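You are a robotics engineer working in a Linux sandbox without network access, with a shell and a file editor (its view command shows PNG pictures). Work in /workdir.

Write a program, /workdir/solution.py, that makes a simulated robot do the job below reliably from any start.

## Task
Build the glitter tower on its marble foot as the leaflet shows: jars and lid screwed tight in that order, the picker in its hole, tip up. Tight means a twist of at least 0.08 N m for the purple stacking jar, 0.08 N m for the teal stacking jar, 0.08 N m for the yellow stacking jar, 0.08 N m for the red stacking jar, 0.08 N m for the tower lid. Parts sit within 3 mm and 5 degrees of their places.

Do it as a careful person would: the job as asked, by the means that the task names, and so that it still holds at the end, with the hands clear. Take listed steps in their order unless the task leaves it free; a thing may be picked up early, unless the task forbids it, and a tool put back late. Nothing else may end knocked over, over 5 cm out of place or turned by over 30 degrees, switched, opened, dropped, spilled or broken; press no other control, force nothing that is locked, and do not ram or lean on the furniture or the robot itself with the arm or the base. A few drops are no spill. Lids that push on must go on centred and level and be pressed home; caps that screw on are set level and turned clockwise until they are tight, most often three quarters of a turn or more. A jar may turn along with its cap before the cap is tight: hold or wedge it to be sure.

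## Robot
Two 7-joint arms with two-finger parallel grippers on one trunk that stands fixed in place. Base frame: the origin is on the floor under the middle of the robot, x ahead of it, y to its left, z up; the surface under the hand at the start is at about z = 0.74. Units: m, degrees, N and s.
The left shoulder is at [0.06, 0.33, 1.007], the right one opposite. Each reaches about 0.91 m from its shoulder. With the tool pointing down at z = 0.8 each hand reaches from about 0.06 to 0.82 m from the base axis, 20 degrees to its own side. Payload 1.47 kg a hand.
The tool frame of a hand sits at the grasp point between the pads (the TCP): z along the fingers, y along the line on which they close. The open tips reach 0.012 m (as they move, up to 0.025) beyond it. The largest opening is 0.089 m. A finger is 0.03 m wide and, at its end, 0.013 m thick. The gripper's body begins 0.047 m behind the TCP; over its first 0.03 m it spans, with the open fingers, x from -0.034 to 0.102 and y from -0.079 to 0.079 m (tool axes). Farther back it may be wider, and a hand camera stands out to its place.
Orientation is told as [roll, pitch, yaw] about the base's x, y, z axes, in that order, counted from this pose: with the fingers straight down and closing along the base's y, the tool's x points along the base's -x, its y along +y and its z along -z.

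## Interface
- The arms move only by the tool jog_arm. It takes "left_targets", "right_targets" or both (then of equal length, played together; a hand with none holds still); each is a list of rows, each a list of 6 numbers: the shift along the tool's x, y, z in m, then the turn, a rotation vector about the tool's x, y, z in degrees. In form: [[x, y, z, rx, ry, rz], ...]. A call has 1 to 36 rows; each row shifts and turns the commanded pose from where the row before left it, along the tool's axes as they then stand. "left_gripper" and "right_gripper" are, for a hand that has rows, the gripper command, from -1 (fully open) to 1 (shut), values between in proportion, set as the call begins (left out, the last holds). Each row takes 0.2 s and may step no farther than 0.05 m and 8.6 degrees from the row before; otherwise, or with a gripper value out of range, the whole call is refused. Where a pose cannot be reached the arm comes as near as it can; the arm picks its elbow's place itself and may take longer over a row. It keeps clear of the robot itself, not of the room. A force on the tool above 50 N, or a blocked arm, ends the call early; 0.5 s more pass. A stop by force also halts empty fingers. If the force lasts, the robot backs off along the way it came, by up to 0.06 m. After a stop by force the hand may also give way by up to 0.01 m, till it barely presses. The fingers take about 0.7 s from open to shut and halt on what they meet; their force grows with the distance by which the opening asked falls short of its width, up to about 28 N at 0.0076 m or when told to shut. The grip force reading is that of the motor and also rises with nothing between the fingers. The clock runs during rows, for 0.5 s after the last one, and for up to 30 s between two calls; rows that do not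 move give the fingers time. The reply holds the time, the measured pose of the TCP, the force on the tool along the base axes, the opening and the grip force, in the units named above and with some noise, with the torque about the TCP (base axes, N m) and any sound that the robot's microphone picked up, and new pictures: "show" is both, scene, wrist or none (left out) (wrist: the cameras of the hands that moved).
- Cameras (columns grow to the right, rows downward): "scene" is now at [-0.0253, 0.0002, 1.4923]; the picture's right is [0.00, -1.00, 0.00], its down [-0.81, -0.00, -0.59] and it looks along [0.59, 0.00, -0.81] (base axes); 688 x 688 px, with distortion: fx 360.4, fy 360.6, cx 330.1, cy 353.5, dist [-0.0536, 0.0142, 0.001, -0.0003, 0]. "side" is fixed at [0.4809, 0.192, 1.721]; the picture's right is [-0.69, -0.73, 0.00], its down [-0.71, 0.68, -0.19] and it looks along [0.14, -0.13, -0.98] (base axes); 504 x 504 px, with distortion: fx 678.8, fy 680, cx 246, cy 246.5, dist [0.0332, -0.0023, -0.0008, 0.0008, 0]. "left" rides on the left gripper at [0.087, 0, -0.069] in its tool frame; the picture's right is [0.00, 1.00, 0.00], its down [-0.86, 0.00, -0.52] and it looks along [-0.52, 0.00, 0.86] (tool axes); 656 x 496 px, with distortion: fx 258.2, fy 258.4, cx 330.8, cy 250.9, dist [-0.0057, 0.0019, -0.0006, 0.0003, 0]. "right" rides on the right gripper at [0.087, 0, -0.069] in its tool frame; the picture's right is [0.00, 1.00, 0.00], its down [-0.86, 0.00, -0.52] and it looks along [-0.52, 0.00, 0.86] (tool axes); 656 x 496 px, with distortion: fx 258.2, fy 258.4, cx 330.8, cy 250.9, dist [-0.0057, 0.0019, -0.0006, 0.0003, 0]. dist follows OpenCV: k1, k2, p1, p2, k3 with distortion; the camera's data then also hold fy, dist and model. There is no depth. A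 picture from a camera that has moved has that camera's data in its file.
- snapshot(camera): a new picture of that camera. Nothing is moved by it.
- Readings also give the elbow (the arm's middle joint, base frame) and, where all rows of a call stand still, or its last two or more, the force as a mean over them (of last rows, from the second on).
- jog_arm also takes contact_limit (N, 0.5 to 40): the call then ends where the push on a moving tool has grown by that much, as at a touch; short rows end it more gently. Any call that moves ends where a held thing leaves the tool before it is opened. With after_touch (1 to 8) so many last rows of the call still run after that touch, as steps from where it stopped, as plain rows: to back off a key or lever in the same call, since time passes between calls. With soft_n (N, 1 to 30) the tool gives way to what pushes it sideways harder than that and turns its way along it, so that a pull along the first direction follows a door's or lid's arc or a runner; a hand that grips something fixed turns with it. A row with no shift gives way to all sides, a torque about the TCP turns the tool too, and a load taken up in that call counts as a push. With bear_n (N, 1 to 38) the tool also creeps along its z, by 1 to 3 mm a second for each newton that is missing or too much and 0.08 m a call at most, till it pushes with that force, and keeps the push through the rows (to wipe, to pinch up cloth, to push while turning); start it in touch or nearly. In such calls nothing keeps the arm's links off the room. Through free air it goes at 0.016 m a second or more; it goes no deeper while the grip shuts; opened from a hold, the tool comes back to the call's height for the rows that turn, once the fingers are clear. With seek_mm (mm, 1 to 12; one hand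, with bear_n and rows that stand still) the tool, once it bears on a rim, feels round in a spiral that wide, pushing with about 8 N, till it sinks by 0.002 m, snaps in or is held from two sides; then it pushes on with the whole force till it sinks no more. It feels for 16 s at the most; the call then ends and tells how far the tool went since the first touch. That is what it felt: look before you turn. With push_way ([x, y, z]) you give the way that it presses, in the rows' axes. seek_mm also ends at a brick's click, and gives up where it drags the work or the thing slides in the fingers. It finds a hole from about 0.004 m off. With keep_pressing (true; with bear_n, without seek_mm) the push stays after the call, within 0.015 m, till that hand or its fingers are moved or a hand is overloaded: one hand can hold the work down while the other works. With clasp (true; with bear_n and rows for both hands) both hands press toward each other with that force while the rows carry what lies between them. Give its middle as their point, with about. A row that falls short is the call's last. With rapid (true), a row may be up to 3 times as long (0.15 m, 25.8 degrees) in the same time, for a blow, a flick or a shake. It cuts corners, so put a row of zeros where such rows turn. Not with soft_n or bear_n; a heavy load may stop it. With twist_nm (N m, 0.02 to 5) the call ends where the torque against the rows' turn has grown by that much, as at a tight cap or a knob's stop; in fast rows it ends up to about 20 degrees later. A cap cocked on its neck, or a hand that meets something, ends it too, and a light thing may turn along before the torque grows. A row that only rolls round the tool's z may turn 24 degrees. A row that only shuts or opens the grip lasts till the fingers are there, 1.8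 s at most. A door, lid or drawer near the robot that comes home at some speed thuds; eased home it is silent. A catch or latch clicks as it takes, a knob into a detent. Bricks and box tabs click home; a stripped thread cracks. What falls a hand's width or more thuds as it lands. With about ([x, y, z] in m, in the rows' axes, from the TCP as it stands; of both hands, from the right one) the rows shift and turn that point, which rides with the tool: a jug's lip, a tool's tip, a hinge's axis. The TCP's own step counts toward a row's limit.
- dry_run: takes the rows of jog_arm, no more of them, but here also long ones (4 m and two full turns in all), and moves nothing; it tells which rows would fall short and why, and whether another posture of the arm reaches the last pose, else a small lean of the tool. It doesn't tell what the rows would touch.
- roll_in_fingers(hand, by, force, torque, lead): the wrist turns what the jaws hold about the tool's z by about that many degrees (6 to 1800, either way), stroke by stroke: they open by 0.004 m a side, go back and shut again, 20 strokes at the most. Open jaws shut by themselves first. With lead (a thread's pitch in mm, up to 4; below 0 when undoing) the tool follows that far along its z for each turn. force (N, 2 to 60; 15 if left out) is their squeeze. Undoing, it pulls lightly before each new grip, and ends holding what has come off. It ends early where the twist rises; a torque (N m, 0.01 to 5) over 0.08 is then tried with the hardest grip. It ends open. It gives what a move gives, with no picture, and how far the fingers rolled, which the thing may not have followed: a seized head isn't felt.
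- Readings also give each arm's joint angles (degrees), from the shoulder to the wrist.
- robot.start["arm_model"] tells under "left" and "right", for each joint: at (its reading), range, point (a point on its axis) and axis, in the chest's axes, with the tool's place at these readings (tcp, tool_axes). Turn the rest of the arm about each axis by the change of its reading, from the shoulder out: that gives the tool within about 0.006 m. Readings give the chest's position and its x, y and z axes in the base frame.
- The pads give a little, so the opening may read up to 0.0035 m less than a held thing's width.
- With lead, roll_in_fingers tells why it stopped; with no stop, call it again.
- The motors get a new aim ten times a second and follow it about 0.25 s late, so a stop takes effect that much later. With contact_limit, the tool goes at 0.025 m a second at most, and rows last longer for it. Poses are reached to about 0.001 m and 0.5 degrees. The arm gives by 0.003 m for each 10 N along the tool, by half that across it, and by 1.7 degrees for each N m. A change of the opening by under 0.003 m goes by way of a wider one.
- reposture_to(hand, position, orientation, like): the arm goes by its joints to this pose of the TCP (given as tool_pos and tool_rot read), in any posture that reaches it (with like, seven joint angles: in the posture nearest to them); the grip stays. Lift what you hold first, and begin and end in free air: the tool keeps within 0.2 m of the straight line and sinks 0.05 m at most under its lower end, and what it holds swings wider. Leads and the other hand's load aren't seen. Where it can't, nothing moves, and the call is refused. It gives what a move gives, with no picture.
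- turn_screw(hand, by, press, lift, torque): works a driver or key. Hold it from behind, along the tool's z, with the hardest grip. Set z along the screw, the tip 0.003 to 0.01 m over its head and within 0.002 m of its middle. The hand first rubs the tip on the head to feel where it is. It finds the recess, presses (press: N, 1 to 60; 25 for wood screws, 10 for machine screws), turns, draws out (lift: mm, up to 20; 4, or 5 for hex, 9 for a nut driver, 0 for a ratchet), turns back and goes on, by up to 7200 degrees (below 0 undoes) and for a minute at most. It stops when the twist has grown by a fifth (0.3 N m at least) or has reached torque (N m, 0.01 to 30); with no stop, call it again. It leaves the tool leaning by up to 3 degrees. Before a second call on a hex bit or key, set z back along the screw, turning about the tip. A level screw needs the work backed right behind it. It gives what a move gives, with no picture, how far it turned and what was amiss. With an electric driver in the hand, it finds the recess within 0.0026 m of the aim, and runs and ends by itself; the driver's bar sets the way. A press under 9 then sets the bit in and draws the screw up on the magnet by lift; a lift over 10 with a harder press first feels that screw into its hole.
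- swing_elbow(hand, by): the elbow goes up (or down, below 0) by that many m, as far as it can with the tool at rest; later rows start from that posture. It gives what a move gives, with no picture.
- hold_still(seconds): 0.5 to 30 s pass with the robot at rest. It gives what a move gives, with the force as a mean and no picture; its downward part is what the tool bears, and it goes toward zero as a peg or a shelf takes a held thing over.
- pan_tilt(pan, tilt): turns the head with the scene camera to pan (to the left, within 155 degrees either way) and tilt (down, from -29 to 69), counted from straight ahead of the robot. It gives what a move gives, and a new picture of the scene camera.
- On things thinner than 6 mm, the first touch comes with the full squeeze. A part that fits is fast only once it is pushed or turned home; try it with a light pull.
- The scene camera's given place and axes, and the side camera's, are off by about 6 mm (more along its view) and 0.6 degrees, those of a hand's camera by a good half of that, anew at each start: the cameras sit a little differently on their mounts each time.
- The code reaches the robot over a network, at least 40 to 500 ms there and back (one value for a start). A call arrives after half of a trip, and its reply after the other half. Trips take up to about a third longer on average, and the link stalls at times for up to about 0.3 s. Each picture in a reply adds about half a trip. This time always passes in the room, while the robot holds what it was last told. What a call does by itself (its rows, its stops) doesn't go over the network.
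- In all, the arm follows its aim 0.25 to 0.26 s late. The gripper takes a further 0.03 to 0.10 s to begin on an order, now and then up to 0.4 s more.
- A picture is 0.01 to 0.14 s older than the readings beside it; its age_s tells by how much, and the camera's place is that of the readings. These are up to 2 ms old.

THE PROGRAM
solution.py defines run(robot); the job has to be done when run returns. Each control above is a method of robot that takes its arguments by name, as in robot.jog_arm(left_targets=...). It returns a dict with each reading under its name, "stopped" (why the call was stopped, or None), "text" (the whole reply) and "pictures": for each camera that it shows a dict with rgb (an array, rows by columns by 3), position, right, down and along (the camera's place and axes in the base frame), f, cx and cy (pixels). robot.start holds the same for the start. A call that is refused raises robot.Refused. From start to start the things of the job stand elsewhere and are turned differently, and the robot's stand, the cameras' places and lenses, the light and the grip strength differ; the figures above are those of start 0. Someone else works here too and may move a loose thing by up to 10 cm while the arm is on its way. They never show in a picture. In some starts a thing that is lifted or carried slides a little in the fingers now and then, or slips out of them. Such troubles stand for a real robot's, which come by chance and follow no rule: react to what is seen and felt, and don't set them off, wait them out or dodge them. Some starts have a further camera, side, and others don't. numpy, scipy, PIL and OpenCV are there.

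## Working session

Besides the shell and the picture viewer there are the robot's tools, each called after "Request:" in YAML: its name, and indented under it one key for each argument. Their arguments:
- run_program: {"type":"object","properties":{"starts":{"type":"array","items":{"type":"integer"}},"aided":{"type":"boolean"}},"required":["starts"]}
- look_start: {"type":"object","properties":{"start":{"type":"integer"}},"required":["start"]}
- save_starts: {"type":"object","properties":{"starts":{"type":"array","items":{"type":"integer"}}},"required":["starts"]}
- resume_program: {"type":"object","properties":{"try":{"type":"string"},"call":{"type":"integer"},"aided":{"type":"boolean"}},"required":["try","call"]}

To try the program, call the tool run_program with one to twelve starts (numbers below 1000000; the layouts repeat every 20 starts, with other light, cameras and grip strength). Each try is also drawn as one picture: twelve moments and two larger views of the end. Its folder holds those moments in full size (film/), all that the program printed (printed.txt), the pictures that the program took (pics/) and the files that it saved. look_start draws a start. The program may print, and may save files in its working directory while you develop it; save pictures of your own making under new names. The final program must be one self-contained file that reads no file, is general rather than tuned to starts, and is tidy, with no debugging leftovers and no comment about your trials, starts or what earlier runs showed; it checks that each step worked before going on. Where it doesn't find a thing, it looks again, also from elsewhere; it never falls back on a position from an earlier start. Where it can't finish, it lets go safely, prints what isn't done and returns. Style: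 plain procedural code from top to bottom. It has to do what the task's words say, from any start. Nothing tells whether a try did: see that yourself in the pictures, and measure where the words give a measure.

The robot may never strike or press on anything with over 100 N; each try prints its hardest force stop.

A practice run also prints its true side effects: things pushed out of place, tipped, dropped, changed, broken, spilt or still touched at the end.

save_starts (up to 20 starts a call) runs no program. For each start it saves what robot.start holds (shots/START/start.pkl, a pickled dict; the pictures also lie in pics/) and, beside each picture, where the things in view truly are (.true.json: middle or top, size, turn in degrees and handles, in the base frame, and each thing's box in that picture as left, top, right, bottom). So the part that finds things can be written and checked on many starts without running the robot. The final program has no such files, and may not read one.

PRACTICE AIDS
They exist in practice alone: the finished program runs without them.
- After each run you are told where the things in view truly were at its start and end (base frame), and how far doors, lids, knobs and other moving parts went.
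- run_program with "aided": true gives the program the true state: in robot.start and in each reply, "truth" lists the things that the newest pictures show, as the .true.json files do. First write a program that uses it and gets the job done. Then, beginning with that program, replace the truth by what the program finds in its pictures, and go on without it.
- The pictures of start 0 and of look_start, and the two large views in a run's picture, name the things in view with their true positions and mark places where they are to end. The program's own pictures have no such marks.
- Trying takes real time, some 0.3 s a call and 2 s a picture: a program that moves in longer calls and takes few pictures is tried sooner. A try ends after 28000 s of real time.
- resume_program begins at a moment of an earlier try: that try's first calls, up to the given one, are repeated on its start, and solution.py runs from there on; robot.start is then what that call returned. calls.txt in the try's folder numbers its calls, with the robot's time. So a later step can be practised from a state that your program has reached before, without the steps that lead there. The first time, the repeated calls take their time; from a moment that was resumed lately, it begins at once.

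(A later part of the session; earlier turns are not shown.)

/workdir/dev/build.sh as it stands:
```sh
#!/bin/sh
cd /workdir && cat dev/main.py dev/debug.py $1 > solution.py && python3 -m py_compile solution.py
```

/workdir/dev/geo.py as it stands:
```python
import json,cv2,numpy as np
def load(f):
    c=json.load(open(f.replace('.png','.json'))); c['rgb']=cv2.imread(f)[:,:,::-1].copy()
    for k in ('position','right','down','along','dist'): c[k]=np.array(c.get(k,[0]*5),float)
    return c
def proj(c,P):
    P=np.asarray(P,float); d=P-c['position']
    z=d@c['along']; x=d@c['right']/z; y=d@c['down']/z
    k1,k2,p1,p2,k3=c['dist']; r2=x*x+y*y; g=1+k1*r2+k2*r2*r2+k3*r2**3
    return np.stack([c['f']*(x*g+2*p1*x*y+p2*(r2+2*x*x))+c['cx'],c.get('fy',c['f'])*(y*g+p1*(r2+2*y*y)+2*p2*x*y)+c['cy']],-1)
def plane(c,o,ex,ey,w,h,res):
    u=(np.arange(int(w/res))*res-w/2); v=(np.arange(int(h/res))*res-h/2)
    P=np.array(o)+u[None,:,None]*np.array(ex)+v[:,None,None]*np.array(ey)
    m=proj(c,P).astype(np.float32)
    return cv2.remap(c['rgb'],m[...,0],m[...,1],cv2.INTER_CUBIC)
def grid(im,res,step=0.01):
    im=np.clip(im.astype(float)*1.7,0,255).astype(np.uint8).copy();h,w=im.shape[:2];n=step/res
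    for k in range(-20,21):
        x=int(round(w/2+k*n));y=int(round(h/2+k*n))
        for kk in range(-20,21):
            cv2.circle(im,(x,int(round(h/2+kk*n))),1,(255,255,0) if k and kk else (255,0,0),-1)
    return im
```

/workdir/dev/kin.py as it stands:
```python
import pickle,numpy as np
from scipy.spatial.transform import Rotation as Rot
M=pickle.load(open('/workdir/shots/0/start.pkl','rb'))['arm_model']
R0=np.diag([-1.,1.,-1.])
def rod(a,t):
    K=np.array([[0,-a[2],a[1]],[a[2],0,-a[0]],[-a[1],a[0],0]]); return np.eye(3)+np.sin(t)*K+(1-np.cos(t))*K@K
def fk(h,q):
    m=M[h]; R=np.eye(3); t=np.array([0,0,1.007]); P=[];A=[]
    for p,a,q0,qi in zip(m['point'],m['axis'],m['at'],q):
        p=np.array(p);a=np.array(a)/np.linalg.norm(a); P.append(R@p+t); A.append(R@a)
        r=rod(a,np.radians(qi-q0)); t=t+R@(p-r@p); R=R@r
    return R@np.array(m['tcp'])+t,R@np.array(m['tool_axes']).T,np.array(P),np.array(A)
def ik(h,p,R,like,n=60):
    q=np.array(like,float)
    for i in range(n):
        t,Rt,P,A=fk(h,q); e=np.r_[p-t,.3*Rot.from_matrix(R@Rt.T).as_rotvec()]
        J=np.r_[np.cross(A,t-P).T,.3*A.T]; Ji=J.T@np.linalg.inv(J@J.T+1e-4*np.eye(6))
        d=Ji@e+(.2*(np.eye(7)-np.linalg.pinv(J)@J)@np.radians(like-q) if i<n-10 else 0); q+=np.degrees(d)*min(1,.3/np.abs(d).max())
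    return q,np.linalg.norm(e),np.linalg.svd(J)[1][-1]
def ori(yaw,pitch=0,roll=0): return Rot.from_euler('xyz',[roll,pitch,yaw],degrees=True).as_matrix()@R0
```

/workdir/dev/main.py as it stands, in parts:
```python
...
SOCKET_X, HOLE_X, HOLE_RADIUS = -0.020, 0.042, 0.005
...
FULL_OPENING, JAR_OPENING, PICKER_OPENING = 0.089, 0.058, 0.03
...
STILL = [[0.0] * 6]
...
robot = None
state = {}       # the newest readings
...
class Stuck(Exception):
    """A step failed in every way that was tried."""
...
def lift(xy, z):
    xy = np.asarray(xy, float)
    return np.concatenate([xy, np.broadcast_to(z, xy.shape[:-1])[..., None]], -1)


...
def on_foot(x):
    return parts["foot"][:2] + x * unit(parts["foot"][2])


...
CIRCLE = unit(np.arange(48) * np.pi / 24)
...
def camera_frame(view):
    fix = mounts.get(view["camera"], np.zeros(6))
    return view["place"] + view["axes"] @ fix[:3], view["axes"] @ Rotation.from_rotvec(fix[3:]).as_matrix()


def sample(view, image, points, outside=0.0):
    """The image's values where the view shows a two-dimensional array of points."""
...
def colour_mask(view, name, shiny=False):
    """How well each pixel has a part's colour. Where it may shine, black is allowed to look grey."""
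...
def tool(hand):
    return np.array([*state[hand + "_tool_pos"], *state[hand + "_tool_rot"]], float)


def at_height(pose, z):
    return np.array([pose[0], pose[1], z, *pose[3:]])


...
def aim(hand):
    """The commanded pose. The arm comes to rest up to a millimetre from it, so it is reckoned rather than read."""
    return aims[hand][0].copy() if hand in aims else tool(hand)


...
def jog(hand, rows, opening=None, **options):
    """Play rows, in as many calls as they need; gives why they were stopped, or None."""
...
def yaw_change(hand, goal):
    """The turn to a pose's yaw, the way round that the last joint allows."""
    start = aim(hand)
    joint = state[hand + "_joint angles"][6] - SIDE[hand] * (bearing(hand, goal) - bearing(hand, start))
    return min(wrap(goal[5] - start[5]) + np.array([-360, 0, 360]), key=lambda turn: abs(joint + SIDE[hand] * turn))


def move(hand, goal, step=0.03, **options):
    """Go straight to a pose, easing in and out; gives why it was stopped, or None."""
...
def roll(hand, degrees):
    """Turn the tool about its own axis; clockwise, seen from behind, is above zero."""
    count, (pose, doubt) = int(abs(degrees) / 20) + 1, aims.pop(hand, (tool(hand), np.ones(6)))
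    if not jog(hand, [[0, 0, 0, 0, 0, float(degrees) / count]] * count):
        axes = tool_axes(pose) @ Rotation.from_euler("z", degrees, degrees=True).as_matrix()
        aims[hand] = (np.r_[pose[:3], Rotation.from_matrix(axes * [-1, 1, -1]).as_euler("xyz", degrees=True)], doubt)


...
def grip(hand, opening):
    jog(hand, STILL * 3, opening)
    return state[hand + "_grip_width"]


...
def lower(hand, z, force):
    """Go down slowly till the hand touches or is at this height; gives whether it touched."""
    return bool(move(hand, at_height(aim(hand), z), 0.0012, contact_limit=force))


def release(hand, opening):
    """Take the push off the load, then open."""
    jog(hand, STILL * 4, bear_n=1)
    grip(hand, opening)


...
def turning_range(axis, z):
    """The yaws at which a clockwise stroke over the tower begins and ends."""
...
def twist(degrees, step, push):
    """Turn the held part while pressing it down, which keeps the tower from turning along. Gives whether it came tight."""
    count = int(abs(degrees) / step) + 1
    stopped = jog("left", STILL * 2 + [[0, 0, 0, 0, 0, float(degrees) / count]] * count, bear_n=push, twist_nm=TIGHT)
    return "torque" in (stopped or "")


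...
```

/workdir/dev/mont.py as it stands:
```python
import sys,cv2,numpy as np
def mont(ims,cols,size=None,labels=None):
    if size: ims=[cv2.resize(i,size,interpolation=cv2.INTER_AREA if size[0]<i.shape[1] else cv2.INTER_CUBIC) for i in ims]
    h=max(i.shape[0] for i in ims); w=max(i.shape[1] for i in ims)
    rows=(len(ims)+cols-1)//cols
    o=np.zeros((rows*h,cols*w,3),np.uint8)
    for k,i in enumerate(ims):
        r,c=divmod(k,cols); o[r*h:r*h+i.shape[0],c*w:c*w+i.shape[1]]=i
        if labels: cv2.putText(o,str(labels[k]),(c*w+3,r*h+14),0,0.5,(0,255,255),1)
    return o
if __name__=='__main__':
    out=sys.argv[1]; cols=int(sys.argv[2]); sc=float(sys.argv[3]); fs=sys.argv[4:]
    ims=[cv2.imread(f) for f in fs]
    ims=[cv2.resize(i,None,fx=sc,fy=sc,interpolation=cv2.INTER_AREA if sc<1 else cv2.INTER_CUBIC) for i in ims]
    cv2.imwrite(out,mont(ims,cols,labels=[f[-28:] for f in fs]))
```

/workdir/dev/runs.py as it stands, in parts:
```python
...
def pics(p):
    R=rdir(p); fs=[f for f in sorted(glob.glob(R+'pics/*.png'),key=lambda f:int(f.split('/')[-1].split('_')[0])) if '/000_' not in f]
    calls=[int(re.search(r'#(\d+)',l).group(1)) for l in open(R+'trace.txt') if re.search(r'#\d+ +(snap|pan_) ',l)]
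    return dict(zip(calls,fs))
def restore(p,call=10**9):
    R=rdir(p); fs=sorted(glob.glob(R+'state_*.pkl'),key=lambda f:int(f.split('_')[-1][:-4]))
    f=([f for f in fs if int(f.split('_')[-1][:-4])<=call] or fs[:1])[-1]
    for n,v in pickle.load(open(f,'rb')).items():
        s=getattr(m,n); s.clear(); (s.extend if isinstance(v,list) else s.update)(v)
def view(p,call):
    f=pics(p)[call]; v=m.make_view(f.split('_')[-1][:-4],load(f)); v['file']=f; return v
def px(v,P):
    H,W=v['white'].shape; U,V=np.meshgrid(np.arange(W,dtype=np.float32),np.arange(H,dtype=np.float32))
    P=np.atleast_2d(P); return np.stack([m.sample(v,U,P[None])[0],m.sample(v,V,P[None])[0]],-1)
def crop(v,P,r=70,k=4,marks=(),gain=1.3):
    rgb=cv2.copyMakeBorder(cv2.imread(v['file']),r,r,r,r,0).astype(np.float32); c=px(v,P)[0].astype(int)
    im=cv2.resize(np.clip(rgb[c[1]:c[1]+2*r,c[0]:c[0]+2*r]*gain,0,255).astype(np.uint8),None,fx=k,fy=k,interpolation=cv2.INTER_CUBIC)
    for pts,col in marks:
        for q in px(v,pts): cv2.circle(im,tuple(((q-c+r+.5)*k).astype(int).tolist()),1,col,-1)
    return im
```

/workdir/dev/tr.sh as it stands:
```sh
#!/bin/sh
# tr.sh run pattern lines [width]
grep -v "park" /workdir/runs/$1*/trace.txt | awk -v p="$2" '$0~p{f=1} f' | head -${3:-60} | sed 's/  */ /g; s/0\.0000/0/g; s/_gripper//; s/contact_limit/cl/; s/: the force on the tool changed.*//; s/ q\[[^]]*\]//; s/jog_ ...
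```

Request:
resume_program:
  try: "020_start10"
  call: 210
  aided: true

```text
start 10: the program ran to its end; ended at 391 s after 47 calls; force stops 2, the hardest at 50 N; side effects: gt teal is still touched; picture: runs/022_start10/film.png
truly, at the start (base frame, m): marble foot middle [0.683, 0.142, 0.751], turned -57.0 degrees; black stacking jar middle [0.505, 0.151, 0.756], turned 120.0 degrees; gem picker middle [0.581, 0.028, 0.758], turned -168.0 degrees; purple stacking jar middle [0.819, 0.264, 0.756], turned -176.0 degrees; teal stacking jar middle [0.761, 0.21, 0.756], turned 67.0 degrees; yellow stacking jar middle [0.704, 0.397, 0.756], turned -49.0 degrees; red stacking jar middle [0.62, 0.29, 0.756], turned 111.0 degrees; tower lid middle [0.716, 0.273, 0.747], turned -138.0 degrees; picker rest middle [0.579, 0.037, 0.749], turned -168.0 degrees
truly, at the end (base frame, m): marble foot middle [0.726, 0.225, 0.751], turned -44.0 degrees; black stacking jar middle [0.713, 0.237, 0.772], turned 121.0 degrees; gem picker middle [0.573, 0.041, 0.758], turned -166.0 degrees; purple stacking jar middle [0.717, 0.234, 0.798], turned 145.0 degrees; teal stacking jar middle [0.721, 0.231, 0.825], turned 144.0 degrees; yellow stacking jar middle [0.704, 0.397, 0.756], turned -49.0 degrees; red stacking jar middle [0.62, 0.29, 0.756], turned 111.0 degrees; tower lid middle [0.736, 0.297, 0.747], turned -145.0 degrees; picker rest middle [0.57, 0.055, 0.749], turned -166.0 degrees; glitter tower leaflet middle [0.853, -0.085, 0.873], turned -132.0 degrees; tiger nail tip middle [0.91, 0.447, 0.771], turned -135.0 degrees; leopard nail tip middle [0.935, 0.472, 0.771], turned -135.0 degrees; snake nail tip middle [0.96, 0.496, 0.771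], turned -135.0 degrees; tip holder middle [0.96, 0.496, 0.75], turned -135.0 degrees
6, 0.4] T [0.04, -0.03, 0.02] w 0.0 stopped in row 5 (left hand):  bl:124.0 re:111.0 to:-145.0 [0.734, 0.295, 0.747] t0
regrip [673.8 157.9 764.4] [ -0.6   0.1 -65.7] F [0.7, -0.3, 1.6] T [-0.01, 0.01, 0.01] w 0.0  
stroke [674.6 162.3 764.7] [  0.1   0.7 -99.3] F [-0.3, 0.7, 1.5] T [-0.02, -0.04, 0.01] w 0.0 stopped in row 6 (left hand):  bl:123.0 re:111.0 to:-145.0 [0.735, 0.295, 0.747] t0
regrip [673.6 157.6 764.4] [ -0.1   0.  -65.7] F [0.0, 0.0, 1.7] T [-0.01, -0.02, 0.01] w 0.0  
push [673.7 157.6 764.3] [  0.    0.  -65.7] F [-0.4, -0.1, 3.0] T [0.04, 0.03, -0.04] w 0.0  
push [673.7 157.6 764.3] [  0.    0.  -65.7] F [-1.9, 0.1, 6.0] T [0.02, 0.0, -0.04] w 0.0  
push [673.7 157.6 764.3] [  0.    0.  -65.7] F [-3.1, -0.5, 6.8] T [0.03, 0.07, -0.03] w 0.0  
push [673.7 157.6 764.3] [  0.    0.  -65.7] F [-3.8, 0.1, 8.7] T [0.01, 0.07, 0.04] w 0.0  
turn [674.5 157.6 764.3] [  0.1   0.  -70.4] F [1.8, -0.1, 7.3] T [-0.02, -0.02, 0.1] w 0.0  bl:123.0 re:111.0 to:-145.0 [0.736, 0.297, 0.747] t0
turn [674.7 157.5 764.3] [  0.1   0.  -75.5] F [2.2, -0.3, 8.4] T [0.04, 0.02, 0.05] w 0.0  bl:123.0 re:111.0 to:-145.0 [0.736, 0.297, 0.747] t0
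turn [674.9 157.6 764.3] [ -0.3  -0.1 -80.6] F [-3.7, -1.1, 9.7] T [0.05, 0.08, 0.05] w 0.0  bl:123.0 re:111.0 to:-145.0 [0.736, 0.297, 0.747] t0
turn [675.2 158.  764.3] [ -0.1  -0.1 -85.4] F [-4.5, -0.4, 9.5] T [0.05, 0.11, 0.08] w 0.0  bl:123.0 re:111.0 to:-145.0 [0.736, 0.297, 0.747] t0
turn [674.8 158.2 764.3] [  0.    0.  -90.4] F [-0.7, 0.6, 8.0] T [0.01, -0.01, 0.05] w 0.0  bl:123.0 re:111.0 to:-145.0 [0.736, 0.297, 0.747] t0
turn [674.4 158.3 764.4] [  0.2   0.2 -95.4] F [0.4, 1.1, 7.3] T [0.06, -0.11, 0.1] w 0.0  bl:122.0 re:111.0 to:-145.0 [0.736, 0.297, 0.747] t0
turn [675.1 160.3 764.9] [  0.7   1.2 -99.8] F [-2.9, 2.8, 7.4] T [0.6, -0.45, 0.33] w 0.0  bl:120.0 re:111.0 to:-145.0 [0.736, 0.297, 0.747] t0
turn [675.5 161.3 766.7] [   0.8    1.8 -105.1] F [-2.3, 2.2, 11.4] T [0.8, -0.59, 0.33] w 0.0  bl:120.0 re:111.0 to:-145.0 [0.736, 0.297, 0.747] t0
hold [675.5 161.2 766.7] [   0.7    1.8 -105.1] F [-2.7, 1.4, 11.7] T [0.8, -0.56, 0.29] w 0.0  
unpush [674.9 160.6 767.7] [   0.4    1.3 -105.3] F [-1.7, 2.7, 8.5] T [0.59, -0.41, 0.21] w 0.0  
unpush [673.3 159.7 768.3] [   0.2    0.9 -105.5] F [-1.3, 1.0, 5.3] T [0.39, -0.34, 0.21] w 0.0  
open [673.1 159.6 768.4] [   0.3    1.  -105.4] F [-1.2, -0.4, 0.4] T [-0.01, -0.02, 0.04] w 0.0584  bl:121.0 re:111.0 to:-145.0 [0.736, 0.297, 0.747] t0
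cpu 87 1 built 5
```

```bash
cd /workdir && cat > dev/x1.py <<'E'

def tr(names):
    T = robot.snapshot(camera="scene")["truth"]; T = T['things'] if isinstance(T, dict) else T
    T = {x['name'].split()[0]: x for x in T}
    return ' '.join('%s:%s z%d t%s' % (n[:2], T[n]['yaw'], 1000 * T[n]['centre'][2], T[n]['tilt']) for n in names if n in T)
_out = open('x.txt', 'w')
def P(tag, names=()):
    print(tag, *np.round(tool('left')[:3] * 1000, 1), *np.round(tool('left')[3:], 1), 'F', *state['left_contact_force'], 'T', state['left_torque'][2], 'w', state['left_grip_width'], (state['stopped'] or '')[:18], tr(names) if names else '', file=_out, flush=True)
def regrip(first, axis, dz=0):
    release("left", JAR_OPENING)
    roll("left", -yaw_change("left", [*axis, 0, 0, 0, first]))
    move("left", [*axis, aim("left")[2] + dz, 0, 0, first])
    grip("left", 0)
_screw = screw_down
def screw_down(name, drop):
    axis = on_foot(SOCKET_X); start = aim('left')
    first, last = turning_range(axis, tool('left')[2])
    if name == 'purple':
        N = ('black', 'purple'); P('start', N)
        twist(first - last, 15, 6); P('stroke', N)
        twist(last - first - 20, 15, 3); P('back', N)
        move('left', at_height(aim('left'), start[2] + 0.008)); P('lift', N)
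        up = at_height(start, start[2] + 0.006)
        move('left', up + [0.0025, 0, 0, 0, 0, 0]); lower('left', start[2] - 0.005, 3); P('rim', N)
        twist(first - last, 15, 6); P('stroke', N)
        twist(last - first - 20, 15, 3); P('back', N)
        move('left', at_height(aim('left'), start[2] + 0.008)); P('lift', N)
        move('left', up); lower('left', start[2] - 0.005, 3); P('in', N)
    if name == 'teal':
        N = ('purple', 'teal'); P('start', N)
        twist(-20, 10, 3); P('back', N)
        move('left', at_height(aim('left'), start[2] + 0.005)); P('lift', N)
        move('left', at_height(start, start[2] + 0.005)); lower('left', start[2] - 0.005, 3); P('in', N)
    if name != 'lid':
        return _screw(name, drop)
    N = ('red', 'tower'); P('start', N)
    for k in range(3):
        twist(first - last, 15, 6); P('stroke', N)
        regrip(first, axis); P('regrip')
    for k in range(4):
        jog('left', [[0, 0, 0.00075, 0, 0, 0]] * 2 + STILL * 3); P('push')
    for k in range(7):
        jog('left', [[0, 0, 0, 0, 0, 2.5]] * 2 + STILL * 4); P('turn', N)
    state.update(robot.hold_still(seconds=2)); P('hold')
    for k in range(2):
        jog('left', [[0, 0, -0.0015, 0, 0, 0]] * 2 + STILL * 3); P('unpush')
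    grip('left', JAR_OPENING); P('open', N)
    raise Stuck('end of test')
E
sh dev/build.sh dev/x1.py
```

```text
(no output)
```

Request:
run_program:
  starts: [8,9,10]
  aided: true

```text
start 8: the program ran to its end; ended at 409 s after 210 calls; force stops 0; side effects: none; picture: runs/023_start8/film.png
truly, at the start (base frame, m): marble foot middle [0.523, 0.085, 0.751], turned 128.0 degrees; black stacking jar middle [0.657, 0.19, 0.756], turned 51.0 degrees; gem picker middle [0.504, -0.094, 0.758], turned -152.0 degrees; purple stacking jar middle [0.675, 0.106, 0.756], turned -46.0 degrees; teal stacking jar middle [0.419, -0.132, 0.756], turned -177.0 degrees; yellow stacking jar middle [0.706, 0.28, 0.756], turned -146.0 degrees; red stacking jar middle [0.758, 0.172, 0.756], turned -114.0 degrees; tower lid middle [0.649, 0.015, 0.747], turned -124.0 degrees; picker rest middle [0.5, -0.086, 0.749], turned -152.0 degrees; glitter tower leaflet middle [0.777, -0.188, 0.873], turned -121.0 degrees
truly, at the end (base frame, m): marble foot middle [0.524, 0.084, 0.751], turned 128.0 degrees; black stacking jar middle [0.593, -0.052, 0.76], turned -87.0 degrees; gem picker middle [0.504, -0.094, 0.758], turned -152.0 degrees; purple stacking jar middle [0.619, -0.05, 0.76], turned 93.0 degrees; teal stacking jar middle [0.65, -0.049, 0.76], turned 91.0 degrees; yellow stacking jar middle [0.706, 0.28, 0.756], turned -146.0 degrees; red stacking jar middle [0.737, 0.366, 0.756], turned -79.0 degrees; tower lid middle [0.649, 0.015, 0.747], turned -124.0 degrees
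Not done: the teal part was not found
cpu 561 43 built 2

start 9: the program ran to its end; ended at 501 s after 327 calls; force stops 0; side effects: none; picture: runs/023_start9/film.png
truly, at the start (base frame, m): marble foot middle [0.59, 0.069, 0.751], turned -20.0 degrees; black stacking jar middle [0.709, -0.04, 0.756], turned -50.0 degrees; gem picker middle [0.538, -0.083, 0.758], turned -96.0 degrees; purple stacking jar middle [0.411, 0.009, 0.756], turned 176.0 degrees; teal stacking jar middle [0.664, 0.165, 0.756], turned -61.0 degrees; yellow stacking jar middle [0.695, -0.144, 0.756], turned -25.0 degrees; red stacking jar middle [0.736, 0.116, 0.756], turned -26.0 degrees; tower lid middle [0.782, 0.006, 0.747], turned 22.0 degrees; picker rest middle [0.528, -0.082, 0.749], turned -96.0 degrees
truly, at the end (base frame, m): marble foot middle [0.59, 0.069, 0.751], turned -20.0 degrees; black stacking jar middle [0.572, 0.076, 0.769], turned 17.0 degrees; gem picker middle [0.538, -0.083, 0.758], turned -96.0 degrees; purple stacking jar middle [0.572, 0.076, 0.795], turned -162.0 degrees; teal stacking jar middle [0.572, 0.076, 0.821], turned -67.0 degrees; yellow stacking jar middle [0.572, 0.076, 0.848], turned -15.0 degrees; red stacking jar middle [0.572, 0.076, 0.874], turned -27.0 degrees; tower lid middle [0.572, 0.076, 0.891], turned 53.0 degrees; picker rest middle [0.528, -0.082, 0.749], turned -96.0 degrees; glitter tower leaflet middle [0.872, -0.182, 0.873], turned -133.0 degrees; tiger nail tip middle [0.875, 0.341, 0.771], turned -135.0 degrees
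Not done: end of test
cpu 860 39 built 5

start 10: the program ran to its end; ended at 475 s after 297 calls; force stops 0; side effects: none; picture: runs/023_start10/film.png
truly, at the start (base frame, m): marble foot middle [0.683, 0.142, 0.751], turned -57.0 degrees; black stacking jar middle [0.505, 0.151, 0.756], turned 120.0 degrees; gem picker middle [0.581, 0.028, 0.758], turned -168.0 degrees; purple stacking jar middle [0.819, 0.264, 0.756], turned -176.0 degrees; teal stacking jar middle [0.761, 0.21, 0.756], turned 67.0 degrees; yellow stacking jar middle [0.704, 0.397, 0.756], turned -49.0 degrees; red stacking jar middle [0.62, 0.29, 0.756], turned 111.0 degrees; tower lid middle [0.716, 0.273, 0.747], turned -138.0 degrees; picker rest middle [0.579, 0.037, 0.749], turned -168.0 degrees
truly, at the end (base frame, m): marble foot middle [0.685, 0.142, 0.751], turned -58.0 degrees; black stacking jar middle [0.675, 0.159, 0.769], turned 158.0 degrees; gem picker middle [0.581, 0.028, 0.758], turned -168.0 degrees; purple stacking jar middle [0.675, 0.159, 0.795], turned 167.0 degrees; teal stacking jar middle [0.675, 0.159, 0.821], turned 50.0 degrees; yellow stacking jar middle [0.675, 0.159, 0.848], turned -70.0 degrees; red stacking jar middle [0.675, 0.159, 0.874], turned 106.0 degrees; tower lid middle [0.675, 0.159, 0.891], turned -157.0 degrees; picker rest middle [0.579, 0.037, 0.749], turned -168.0 degrees; glitter tower leaflet middle [0.853, -0.085, 0.873], turned -132.0 degrees
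Not done: end of test
cpu 779 35 built 5
```

```bash
cd /workdir && cat runs/023_start9/x.txt | cut -c1-150; echo; tail -22 runs/023_start10/x.txt | cut -c1-150; echo; cat runs/023_start8/x.txt | cut -c1-150 | tail -5; sh dev/tr.sh 023_start8 "> screw_down teal" 24 170 | grep -v "snap\|TRUE"
```

```text
start 570.3 76.9 811.6 0.2 0.1 -76.4 F -0.1 -0.3 0.9 T 0.01 w 0.0399 stopped in row 9 ( bl:-41.0 z769 t0 pu:-33.0 z800 t0
stroke 571.3 77.2 809.1 -0.3 0.1 13.9 F 0.7 -0.6 3.4 T 0.03 w 0.0399  bl:-43.0 z769 t0 pu:57.0 z797 t0
back 571.0 76.9 811.4 0.0 0.1 -56.1 F -0.7 -0.2 5.3 T -0.03 w 0.0399  bl:-34.0 z769 t0 pu:-13.0 z800 t0
lift 570.6 77.5 817.2 -0.2 0.1 -56.1 F -0.3 -0.8 -0.3 T 0.02 w 0.0399  bl:-35.0 z769 t0 pu:-13.0 z805 t0
rim 573.1 76.8 812.8 0.1 0.0 -76.5 F 0.0 0.2 -0.3 T -0.02 w 0.0399 stopped in row 6 ( bl:-35.0 z769 t0 pu:-33.0 z801 t0
stroke 574.8 75.5 812.8 -0.3 0.1 13.6 F 0.2 -1.7 4.8 T 0.03 w 0.0399  bl:-37.0 z769 t0 pu:57.0 z801 t0
back 573.3 77.2 812.8 0.0 -0.1 -56.6 F 0.9 0.7 2.6 T -0.02 w 0.0399  bl:-36.0 z769 t0 pu:-13.0 z801 t0
lift 573.2 77.3 817.9 0.0 0.0 -56.3 F 0.8 0.1 -0.3 T -0.03 w 0.0399  bl:-35.0 z769 t0 pu:-13.0 z806 t0
in 570.5 76.8 811.6 0.0 -0.1 -76.4 F -0.3 -0.9 1.4 T 0.02 w 0.0399 stopped in row 8 ( bl:-35.0 z769 t0 pu:-33.0 z800 t0
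start 570.7 76.7 838.2 0.2 0.1 -76.4 F 0.8 0.1 -0.4 T 0.01 w 0.0394 stopped in row 7 ( pu:150.0 z795 t0 te:63.0 z826 t0
back 571.2 77.1 838.1 0.1 -0.1 -56.4 F -0.6 1.0 3.0 T 0.04 w 0.0394  pu:167.0 z795 t0 te:83.0 z826 t0
lift 570.8 77.4 840.7 0.0 0.1 -56.5 F -0.5 -0.5 -1.4 T -0.05 w 0.0394  pu:167.0 z798 t0 te:83.0 z828 t0
in 570.4 76.5 838.4 0.1 0.1 -76.2 F -0.8 0.0 0.1 T -0.01 w 0.0394 stopped in row 7 ( pu:147.0 z795 t0 te:63.0 z826 t0
start 571.9 77.0 915.1 0.1 -0.1 -76.4 F -0.8 -0.2 0.4 T 0.05 w 0.0396 stopped in row 6 ( re:-77.0 z874 t0 to:175.0 z895 t0
stroke 572.8 76.3 912.9 -0.2 -0.3 13.9 F -0.8 -0.4 5.9 T 0.02 w 0.0396  re:-78.0 z874 t1 to:-95.0 z893 t1
regrip 573.3 75.7 912.6 -0.3 0.4 -76.0 F -0.1 0.0 0.0 T -0.01 w 0.0395  
stroke 573.4 76.1 910.3 0.3 -0.1 14.1 F -0.8 0.5 7.4 T 0.03 w 0.0395  re:-93.0 z874 t0 to:-4.0 z891 t0
regrip 572.1 75.7 910.1 0.0 0.1 -76.4 F -0.4 0.6 0.1 T 0.01 w 0.0397  
stroke 573.5 76.2 909.7 -0.2 0.0 13.9 F -1.1 1.6 5.6 T 0.07 w 0.0397  re:2.0 z874 t0 to:88.0 z891 t0
regrip 572.8 75.1 909.7 -0.1 0.2 -76.4 F -0.5 0.1 -0.7 T 0.02 w 0.0395  
push 572.8 75.1 909.7 -0.1 0.2 -76.4 F -0.5 -0.1 3.0 T 0.0 w 0.0395  
push 573.1 74.9 909.6 -0.1 0.1 -76.4 F -1.0 0.5 5.6 T -0.01 w 0.0395  
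push 572.7 75.2 909.6 0.0 0.0 -76.4 F 0.2 -0.5 7.0 T 0.01 w 0.0395  
push 573.2 75.1 909.5 0.0 -0.1 -76.4 F -1.1 -0.4 8.9 T -0.05 w 0.0395  
turn 573.5 74.6 909.5 -0.1 -0.2 -81.2 F -0.7 0.8 9.1 T 0.01 w 0.0395  re:-2.0 z874 t1 to:83.0 z891 t0
turn 573.1 74.8 909.4 0.1 -0.3 -86.2 F -1.7 0.5 9.8 T -0.02 w 0.0395  re:-4.0 z874 t0 to:78.0 z891 t0
turn 573.0 74.1 909.5 0.1 0.0 -91.1 F -1.5 0.1 11.5 T 0.01 w 0.0395  re:-7.0 z874 t1 to:73.0 z891 t1
turn 572.8 74.5 909.5 0.1 -0.2 -96.1 F -0.8 0.3 9.3 T 0.02 w 0.0395  re:-12.0 z874 t0 to:68.0 z891 t0
turn 572.6 74.6 909.5 0.1 -0.1 -101.1 F -0.5 0.5 9.7 T -0.03 w 0.0395  re:-17.0 z874 t1 to:63.0 z891 t1
turn 572.2 74.6 909.4 0.2 0.0 -106.1 F -1.0 0.9 8.9 T 0.0 w 0.0395  re:-22.0 z874 t1 to:58.0 z891 t1
turn 572.5 74.4 909.3 0.1 0.0 -111.2 F -0.2 0.3 8.4 T 0.06 w 0.0395  re:-27.0 z874 t0 to:53.0 z891 t1
hold 572.5 74.5 909.3 0.1 0.0 -111.3 F -1.1 1.1 8.7 T -0.02 w 0.0395  
unpush 572.6 74.8 909.4 0.0 -0.1 -111.3 F -1.1 0.2 5.5 T -0.04 w 0.0395  
unpush 571.9 75.0 909.5 0.1 -0.1 -111.3 F -0.4 -0.9 1.1 T 0.03 w 0.0395  
open 571.5 75.3 909.1 0.1 -0.1 -111.3 F -0.1 0.6 -0.1 T 0.02 w 0.0582  re:-27.0 z874 t0 to:53.0 z891 t0

start 675.8 158.3 914.8 -0.2 0.0 -65.3 F -1.0 0.4 1.1 T 0.03 w 0.04 stopped in row 9 ( re:59.0 z874 t0 to:-33.0 z896 t0
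stroke 676.4 159.0 912.6 0.1 0.0 24.7 F -1.9 0.7 5.5 T 0.03 w 0.04  re:57.0 z874 t0 to:57.0 z893 t0
regrip 674.3 158.2 912.9 -0.2 -0.2 -65.7 F 1.3 -0.6 -0.6 T -0.02 w 0.04  
stroke 675.0 157.4 910.6 -0.1 -0.2 24.5 F -1.0 0.7 5.6 T 0.06 w 0.04  re:43.0 z874 t0 to:147.0 z891 t0
regrip 674.6 156.4 909.8 0.0 -0.1 -66.0 F 0.3 -0.7 -0.8 T 0.02 w 0.0401  
stroke 675.6 158.1 909.6 -0.2 -0.2 24.5 F -1.5 1.8 7.5 T 0.05 w 0.0401  re:136.0 z874 t0 to:-122.0 z891 t0
regrip 674.4 157.6 910.2 0.0 -0.3 -65.9 F 0.1 -0.2 0.6 T -0.04 w 0.0397  
push 674.4 157.6 910.1 0.0 -0.3 -65.9 F -0.2 0.3 1.8 T 0.02 w 0.0397  
push 674.7 157.5 910.1 0.0 -0.3 -65.9 F -0.9 0.0 4.6 T 0.02 w 0.0397  
push 675.1 157.9 909.9 0.0 -0.4 -65.9 F -1.7 0.2 6.1 T 0.01 w 0.0397  
push 675.1 157.6 909.9 0.1 -0.4 -65.9 F -0.8 -0.1 8.0 T 0.04 w 0.0397  
turn 675.2 157.2 909.9 0.2 -0.4 -70.6 F -0.4 0.6 9.8 T 0.0 w 0.0397  re:131.0 z874 t0 to:-127.0 z891 t0
turn 675.5 158.0 909.9 0.2 -0.4 -75.8 F -0.8 1.0 8.4 T 0.01 w 0.0397  re:126.0 z874 t0 to:-132.0 z891 t0
turn 675.4 157.8 909.9 0.3 -0.3 -80.6 F -2.1 0.5 8.8 T 0.06 w 0.0397  re:123.0 z874 t0 to:-137.0 z891 t0
turn 675.0 157.4 909.9 0.4 -0.3 -85.6 F -1.4 0.8 8.4 T 0.02 w 0.0397  re:118.0 z874 t0 to:-142.0 z891 t0
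turn 675.8 157.8 909.9 0.1 -0.2 -90.6 F -2.0 0.2 10.5 T 0.02 w 0.0397  re:114.0 z874 t0 to:-147.0 z891 t0
turn 675.1 157.8 909.7 0.3 -0.3 -95.7 F -1.9 0.5 10.5 T 0.03 w 0.0397  re:111.0 z874 t0 to:-152.0 z891 t0
turn 674.7 157.6 909.7 0.4 0.1 -100.7 F -1.1 1.0 9.0 T 0.03 w 0.0397  re:106.0 z874 t1 to:-157.0 z891 t1
hold 674.7 157.5 909.7 0.4 0.2 -100.7 F -1.3 1.4 9.2 T 0.03 w 0.0397  
unpush 674.6 157.5 909.8 0.3 0.2 -100.7 F -0.6 0.7 5.4 T -0.01 w 0.0397  
unpush 675.3 157.5 909.9 0.1 0.2 -100.8 F 0.2 0.9 3.8 T 0.02 w 0.0397  
open 675.6 157.7 908.4 0.1 0.2 -100.8 F 1.1 -0.5 0.8 T 0.0 w 0.0575  re:106.0 z874 t0 to:-157.0 z891 t0

rim 536.4 68.9 812.2 -0.3 0.3 -78.8 F -1.4 1.1 0.7 T -0.02 w 0.0398 stopped in row 6 ( bl:61.0 z769 t0 pu:80.0 z800 t0
stroke 536.7 68.5 809.8 0.3 0.4 11.0 F -3.9 1.2 5.8 T 0.04 w 0.0398  bl:60.0 z769 t1 pu:170.0 z797 t1
back 536.8 68.8 812.3 -0.3 0.3 -58.4 F -3.7 1.9 4.1 T -0.04 w 0.0398  bl:61.0 z769 t1 pu:100.0 z800 t0
lift 537.4 69.2 819.2 0.1 0.1 -58.8 F 1.0 0.4 -0.4 T 0.02 w 0.0398  bl:60.0 z769 t0 pu:100.0 z807 t0
in 535.4 68.2 812.3 0.1 0.2 -79.0 F -0.5 0.1 0.4 T -0.01 w 0.0398 stopped in row 7 ( bl:61.0 z769 t0 pu:80.0 z800 t0
```

```bash
cd /workdir && sh dev/tr.sh 023_start8 "> set_on teal" 34 170 | grep -v "snap"; sh dev/tr.sh 020_start4 "> bring_foot_near" 34 170 | grep -v "snap"
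```

```text
 241.1 #121 > set_on teal [-0.0003 -0 0.0298]
 241.1 #122 l n4 [0.4208,-0.1337,0.8647] r[0.0,-0.3,122.9] F[0.1,-0.8,-0.3] w0.0393 g27.3 
 243.6 #123 l n7 [0.4202,-0.1334,0.8666] r[-0.2,-0.1,-102.2] F[0.7,-0.1,-0.4] w0.0393 g27.1 
 245.9 #124 l n8 [0.538,0.0691,0.8923] r[0.0,0.1,-78.7] F[0.7,-0.1,-0.9] w0.0393 g27.4 
 248.6 #125 TRUE teal stacking jar [0.538, 0.068, 0.87] 0 -22.0
 248.6 #125 = fit_round {..} teal [0.5380 0.0689 0.8625] 0.8625 0.5500 -> ([0.5360 0.0769 -0],-0.0004)
 248.6 #125 = offset_in_hand {..} teal [-0.0003 -0 0.0298] -> [-0.0003 -0.0005 0.0368]
 248.6 #125 = fit_round {..} purple [0.5360 0.0683] 0.7792 0.5500 -> ([0.5364 0.0689 0],0.0003)
 248.6 #125 = find_axis {..} -> True
 248.6 #126 l n4 [0.5361,0.0684,0.8539] r[0.0,0.1,-78.8] F[-0.5,0.6,-0.5] w0.0393 g27.5 
 251.1 #126 > feel_in [0.5367 0.0693 0.8530 0 0 281] 0.0400 0.0015 0.8474 0.8400 3
 251.1 #127 l n1 [0.5362,0.0685,0.8543] r[0.0,0.1,-78.7] F[0.2,0.3,-0.2] w0.0393 g27.7 
 252.2 #128 l n12 [0.5357,0.07,0.8484] r[0.0,0.1,-78.7] F[-0.4,0.0,0.2] w0.0393 g26.9 {'cl': 3} !! stopped in row 6 (left hand)
 254.5 #129 l n1 [0.5353,0.0701,0.8536] r[0.0,0.1,-78.7] F[0.0,0.1,-1.6] w0.0393 g27.2 
 255.6 #130 l n1 [0.5359,0.0705,0.8531] r[-0.1,0.0,-78.8] F[-0.7,-0.5,-0.1] w0.0393 g27.4 
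 256.7 #131 l n11 [0.5357,0.0705,0.8485] r[-0.1,0.0,-78.8] F[-0.8,-0.9,0.7] w0.0393 g26.7 {'cl': 3} !! stopped in row 8 (left hand)
 259.2 #132 l n1 [0.5355,0.0707,0.8523] r[-0.1,0.0,-78.7] F[0.2,-0.3,-1.6] w0.0393 g27.4 
 260.4 #133 l n1 [0.5367,0.0689,0.8528] r[-0.2,0.2,-78.7] F[-1.4,1.2,-1.5] w0.0393 g27.2 
 261.7 #134 l n11 [0.5364,0.0683,0.8487] r[-0.2,0.3,-78.8] F[-1.1,1.2,0.1] w0.0393 g27.2 {'cl': 3} !! stopped in row 5 (left hand)
 263.6 #135 l n1 [0.5361,0.0679,0.8519] r[-0.2,0.4,-78.7] F[-1.4,1.8,-1.6] w0.0393 g27.2 
 264.8 #136 l n1 [0.5378,0.0689,0.8528] r[-0.5,0.2,-78.9] F[-2.4,1.2,-2.1] w0.0393 g27.6 
 265.9 #137 l n11 [0.5375,0.069,0.8486] r[-0.3,0.2,-78.8] F[-0.9,0.2,-0.6] w0.0393 g27.9 {'cl': 3} !! stopped in row 7 (left hand)
 268.2 #138 l n1 [0.5376,0.0691,0.8519] r[-0.4,0.1,-78.8] F[-1.4,-0.7,-1.6] w0.0393 g27.2 
 269.3 #139 l n1 [0.5362,0.0691,0.8522] r[0.0,0.1,-78.7] F[-0.8,0.7,-1.4] w0.0393 g27.3 
 270.4 #140 l n11 [0.5353,0.0689,0.8486] r[-0.1,0.1,-78.8] F[-0.7,-0.6,-0.8] w0.0393 g26.9 {'cl': 3} !! stopped in row 7 (left hand)
 272.7 #141 l n1 [0.5352,0.0688,0.8522] r[0.0,0.1,-78.7] F[-0.2,0.1,-1.6] w0.0393 g26.3 
 273.9 #142 l n1 [0.5353,0.0708,0.8534] r[0.1,-0.4,-78.8] F[1.5,-2.6,-1.1] w0.0393 g27.3 
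 275.0 #143 l n11 [0.5359,0.0714,0.8485] r[-0.2,-0.5,-78.8] F[0.1,-1.5,0.2] w0.0393 g27.3 {'cl': 3} !! stopped in row 6 (left hand)
 277.2 #144 l n1 [0.5357,0.072,0.8509] r[-0.2,-0.3,-78.8] F[0.4,-2.4,-2.0] w0.0393 g27.4 
 278.4 #145 l n1 [0.5368,0.0689,0.8515] r[-0.3,0.6,-78.6] F[-1.0,2.0,-0.5] w0.0393 g27.0 
 279.6 #146 l n10 [0.5372,0.0679,0.849] r[-0.4,0.7,-78.6] F[-1.1,0.8,-0.5] w0.0393 g27.0 {'cl': 3} !! stopped in row 6 (left hand)
 281.6 #147 l n1 [0.5366,0.0652,0.8514] r[-0.1,0.2,-79.1] F[-1.3,2.6,-1.3] w0.0393 g27.8 
 282.8 #147 < feel_in False
 45.2 #30 > bring_foot_near
 45.2 #31 l n7 [0.5674,0.2048,0.8902] r[-0.1,-0.1,165.9] F[-0.4,0.2,0.1] w0.0888 g0.0 
 65.0 #32 l n7 [0.7525,0.2067,0.8502] r[0.1,20.0,169.8] F[-0.1,0.9,0.1] w0.0 g20.1 {'left': 1.0}
 67.2 #33 l n2 [0.7519,0.2055,0.8091] r[0.1,20.1,169.7] F[-0.6,0.3,-0.5] w0.0 g20.4 
 68.3 #34 TRUE leopard nail tip [0.971, 0.436, 0.771] 0 -135.0
 68.3 #34 TRUE snake nail tip [0.995, 0.461, 0.771] 0 -135.0
 68.3 #34 TRUE tip holder [0.996, 0.461, 0.75] 0 -135.0
 68.3 #34 = observe black[0.7886 0.0763 0] foot[0.7340 0.1969 4] lid[0.8314 0.2634 -0] yellow[0.6691 0.0572 -0]
 68.3 #35 l n1 [0.7525,0.2055,0.7937] r[0.1,20.1,169.7] F[0.0,0.3,-0.2] w0.0 g21.0 
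 71.2 #36 l n9 [0.752,0.2057,0.7837] r[0.1,20.1,169.7] F[-0.3,0.6,-0.2] w0.0 g20.3 {'cl': 5}
 74.0 #37 l n14 [0.6992,0.2153,0.7878] r[-0.1,20.3,169.8] F[2.9,0.4,3.2] w0.0 g20.3 {'cl': 25}
 77.5 #38 l n1 [0.702,0.2159,0.7816] r[0.0,19.8,170.0] F[1.7,1.5,1.6] w0.0 g19.2 
 78.5 #39 l n3 [0.7015,0.2155,0.847] r[0.0,19.7,169.9] F[0.2,0.1,0.4] w0.0 g20.2 
 80.1 #40 TRUE marble foot [0.694, 0.202, 0.751] 0 -143.0
 80.1 #40 = observe black[0.7889 0.0765 -0] foot[0.6941 0.2020 4] lid[0.8313 0.2637 0] yellow[0.6694 0.0573 -0]
 80.1 #40 < bring_foot_near None
 80.1 #40 = grasp_pose left black (0) 0 -> (None,-1.0000)
 80.1 #40 > bring_near black
 80.1 #40 = grasp_pose left black range(0, 46, 5) -> ([0.7889 0.0765 0.7787 0 20 156],0.0513)
 80.1 #40 > take left black [0.7889 0.0765 0.7787 0 20 156]
 80.1 #41 l n6 [0.7886,0.0753,0.8486] r[-0.1,19.9,156.0] F[0.9,0.2,-0.2] w0.058 g0.0 {'left': -0.3}
 84.2 #42 l n1 [0.7881,0.0764,0.8241] r[-0.1,20.0,155.5] F[1.0,0.0,-0.5] w0.0585 g0.1 
 85.3 #43 = observe black[0.7887 0.0772 0] lid[0.8319 0.2644 -0]
 85.3 #44 l n1 [0.7885,0.0768,0.8141] r[-0.1,20.0,155.5] F[-0.9,-0.3,-0.4] w0.0585 g0.0 
 88.3 #45 = fit_round {..} black [0.7887 0.0772 0.7787 0 20 156] 0.7400 -> ([0.7886 0.0772 -0],0.0004)
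 88.3 #46 l n9 [0.7896,0.0765,0.7791] r[-0.1,20.1,155.5] F[0.2,-0.2,0.0] w0.0585 g0.1 {'cl': 6}
 91.3 #47 l n3 [0.7895,0.0767,0.7794] r[-0.1,20.1,156.0] F[0.0,-0.5,0.2] w0.0395 g24.9 {'left': 1.0}
 92.8 #48 TRUE black stacking jar [0.789, 0.077, 0.756] 0 -142.0
 92.8 #48 = fit_round {..} black [0.7887 0.0772 0.7787 0 20 156] 0.7400 0.5500 -> ([0.7883 0.0776 0],0.0005)
```

```bash
cd /workdir && tail -12 runs/020_start4/trace.txt | cut -c1-200; grep -n "foot\[" runs/020_start4/trace.txt | sed 's/.*#\([0-9]*\).*foot\(\[[^]]*\]\).*/\1 \2/' | tr '\n' ' '
cat > dev/t16.py <<'E'
from runs import *
ims=[];lab=[]
for p,P,calls in [('020_start1',[.726,.22,.756],None),('020_start3',[.577,.107,.762],None)]:
    restore(p); k=0
    for c,f in pics(p).items():
        if c<(147 if '1' in p[-1] else 142) or 'left' not in f: continue
        v=view(p,c); q=px(v,np.array(P))[0]
        if q.min()<10: continue
        ims.append(crop(v,np.array(P),r=36,k=4)); lab.append(p[-6:]+' %d'%c); k+=1
        if k==4: break
restore('023_start8'); k=0
for c,f in pics('023_start8').items():
    if c>150 and 'left' in f and k<4:
        v=view('023_start8',c); P=np.array([.62,-.05,.76])
        if px(v,P)[0].min()>10: ims.append(crop(v,P,r=72,k=2)); lab.append('8 %d'%c); k+=1
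cv2.imwrite('/workdir/v/a.png',mont(ims,4,(288,288),lab))
E
cd dev; python3 t16.py
```

```text
 167.0 #90     < park None
 167.0 #91     jog_ l n3 [0.8313,0.2635,0.8493] r[-0.1,19.9,170.0] F[0.5,-0.5,-0.2] T[0.01,0.02,0.01] w0.0395 g24.1 q[7,57,-5,56,8,47,-9] 
 168.9 #92     jog_ l n4 [0.7346,0.3092,0.8493] r[0.2,20.0,163.2] F[-0.7,-0.5,0.5] T[-0.02,0.01,-0.03] w0.0395 g25.1 q[1,35,0,95,11,31,-24] 
 170.7 #93     jog_ l n3 [0.7356,0.3101,0.7844] r[0.2,20.1,163.3] F[-0.7,0.2,0.3] T[0.03,-0.01,-0.05] w0.0395 g24.7 q[1,42,0,95,14,24,-28] 
 172.0 #94     jog_ l n16 [0.7358,0.3097,0.7704] r[0.2,20.1,163.2] F[0.3,0.0,0.7] T[-0.02,0.0,0.02] w0.0395 g24.4 q[1,43,0,95,14,23,-28] {'contact_limit': 3} !! stopped in row 16 (left hand): the forc
 175.9 #95     jog_ l n3 [0.7358,0.3098,0.7703] r[0.2,20.1,163.3] F[-0.4,-0.8,0.6] T[-0.02,0.03,0.02] w0.0574 g0.1 q[1,43,0,95,14,23,-28] {'left_gripper': -0.3}
 177.4 #96     jog_ l n3 [0.7347,0.3102,0.8492] r[0.2,20.0,163.2] F[-0.4,0.0,-0.4] T[-0.03,-0.01,0.02] w0.0574 g0.1 q[2,35,-2,95,12,32,-26] 
 178.8 #96   < put_down None
 178.8 #96 < bring_near None
 178.8 #96 = grasp_pose left lid (0) 5 -> ([0.7350 0.3100 0.7670 0.0000 0.0000 143],0.0208)
 178.8 #96 > add_level black
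 178.8 #96   > bring_foot_near
4 [0.7276 0.1847 4] 30 [0.7339 0.1950 4] 30 [0.7236 0.1907 4] 30 [0.7343 0.1969 4] 30 [0.7345 0.1967 4] 34 [0.7340 0.1969 4] 40 [0.6941 0.2020 4] 71 [0.8693 -0.0947 4] 
```

View /workdir/v/a.png

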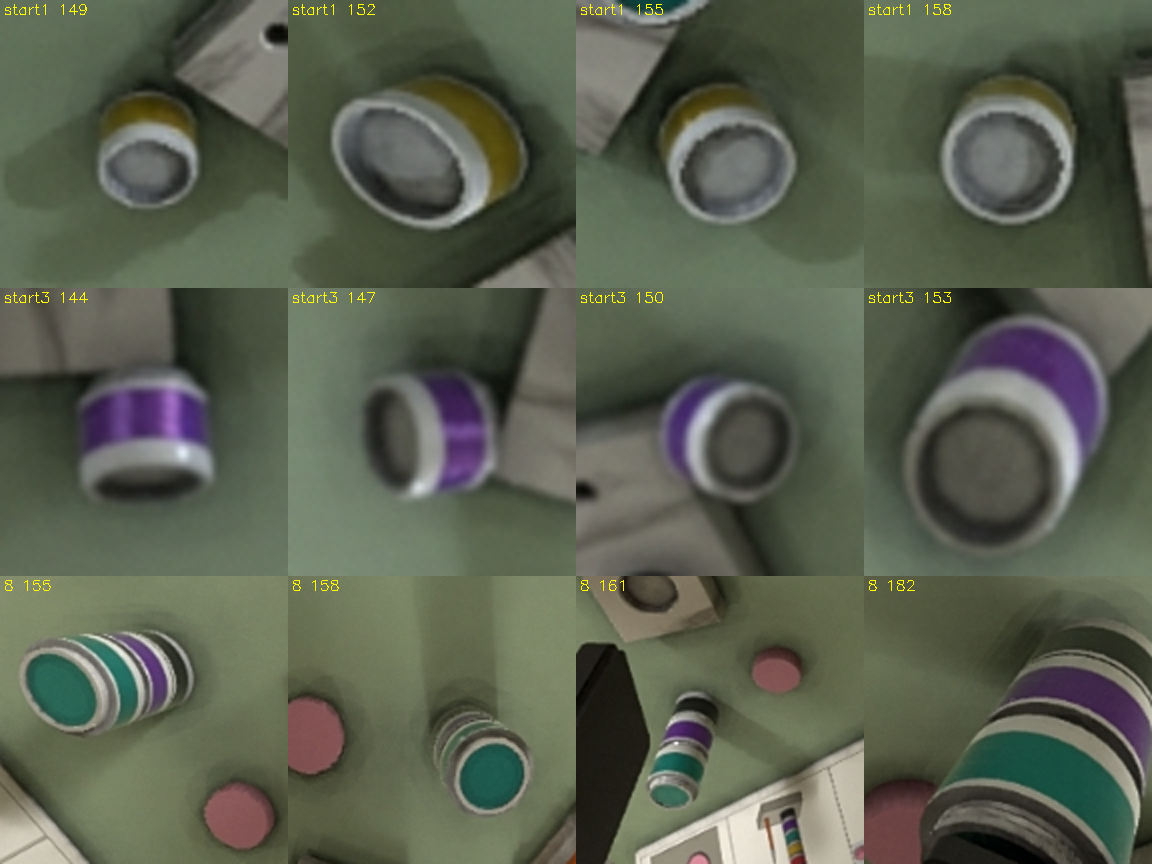

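```bash
cd /workdir && cat > dev/t17.py <<'E'
from runs import *
ims=[]
restore('020_start1')
v=view('020_start1',139); xy=np.array([.7106,.1395])
cols=[(255,0,0),(0,255,0),(0,0,255),(255,255,0),(255,0,255)]
eye=m.camera_frame(v)[0]; d=(eye[:2]-xy); d/=np.linalg.norm(d)
zs=np.arange(0,.033,.001)
P=m.lift(np.tile(xy+.02*d,(len(zs),1)),.74+zs)[None]
print(np.round(m.sample(v,m.colour_mask(v,'yellow'),P)[0],1)); print(np.round(m.sample(v,v['white'],P)[0],1))
ims.append(crop(v,m.lift(xy,.756),r=60,k=4,marks=[(m.lift(xy+m.CIRCLE[::2]*.02,.74+z),c) for z,c in zip([0,.006,.022,.026],cols)]))
restore('020_start4'); v=view('020_start4',71)
im=cv2.imread(v['file'])
for q in px(v,m.lift(np.array([.8693,-.0947])+m.CIRCLE*.05,.762)): cv2.circle(im,tuple(q.astype(int).tolist()),1,(0,0,255),-1)
ims.append(im[:480])
cv2.imwrite('/workdir/v/a.png',np.hstack(ims))
E
cd dev; python3 t17.py; grep -n "ranges\|range" kin.py | head -3; python3 - <<'E'
import pickle
s=pickle.load(open('/workdir/shots/0/start.pkl','rb'))
for h in ('left','right'):
    a=s['arm_model'][h]; print([ (j['range']) for j in (a['joints'] if 'joints' in a else a)] if not isinstance(a,dict) or 'joints' in a else a.keys())
E
```

```text
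[0.  0.  0.  0.  0.  0.  0.  0.  0.3 1.  1.  1.  1.  1.  1.  1.  1.  1.
 1.  1.  1.  1.  1.  0.8 0.1 0.  0.  0.  0.  0.  0.  0.  0. ]
[0.3 0.3 0.4 0.4 0.4 0.5 0.5 0.4 0.4 0.2 0.2 0.2 0.2 0.2 0.2 0.2 0.2 0.2
 0.2 0.2 0.2 0.2 0.2 0.3 0.6 0.8 0.6 0.5 0.4 0.4 0.4 0.7 0.8]
15:    for i in range(n):
dict_keys(['at', 'range', 'point', 'axis', 'slides', 'tcp', 'tool_axes'])
dict_keys(['at', 'range', 'point', 'axis', 'slides', 'tcp', 'tool_axes'])
```

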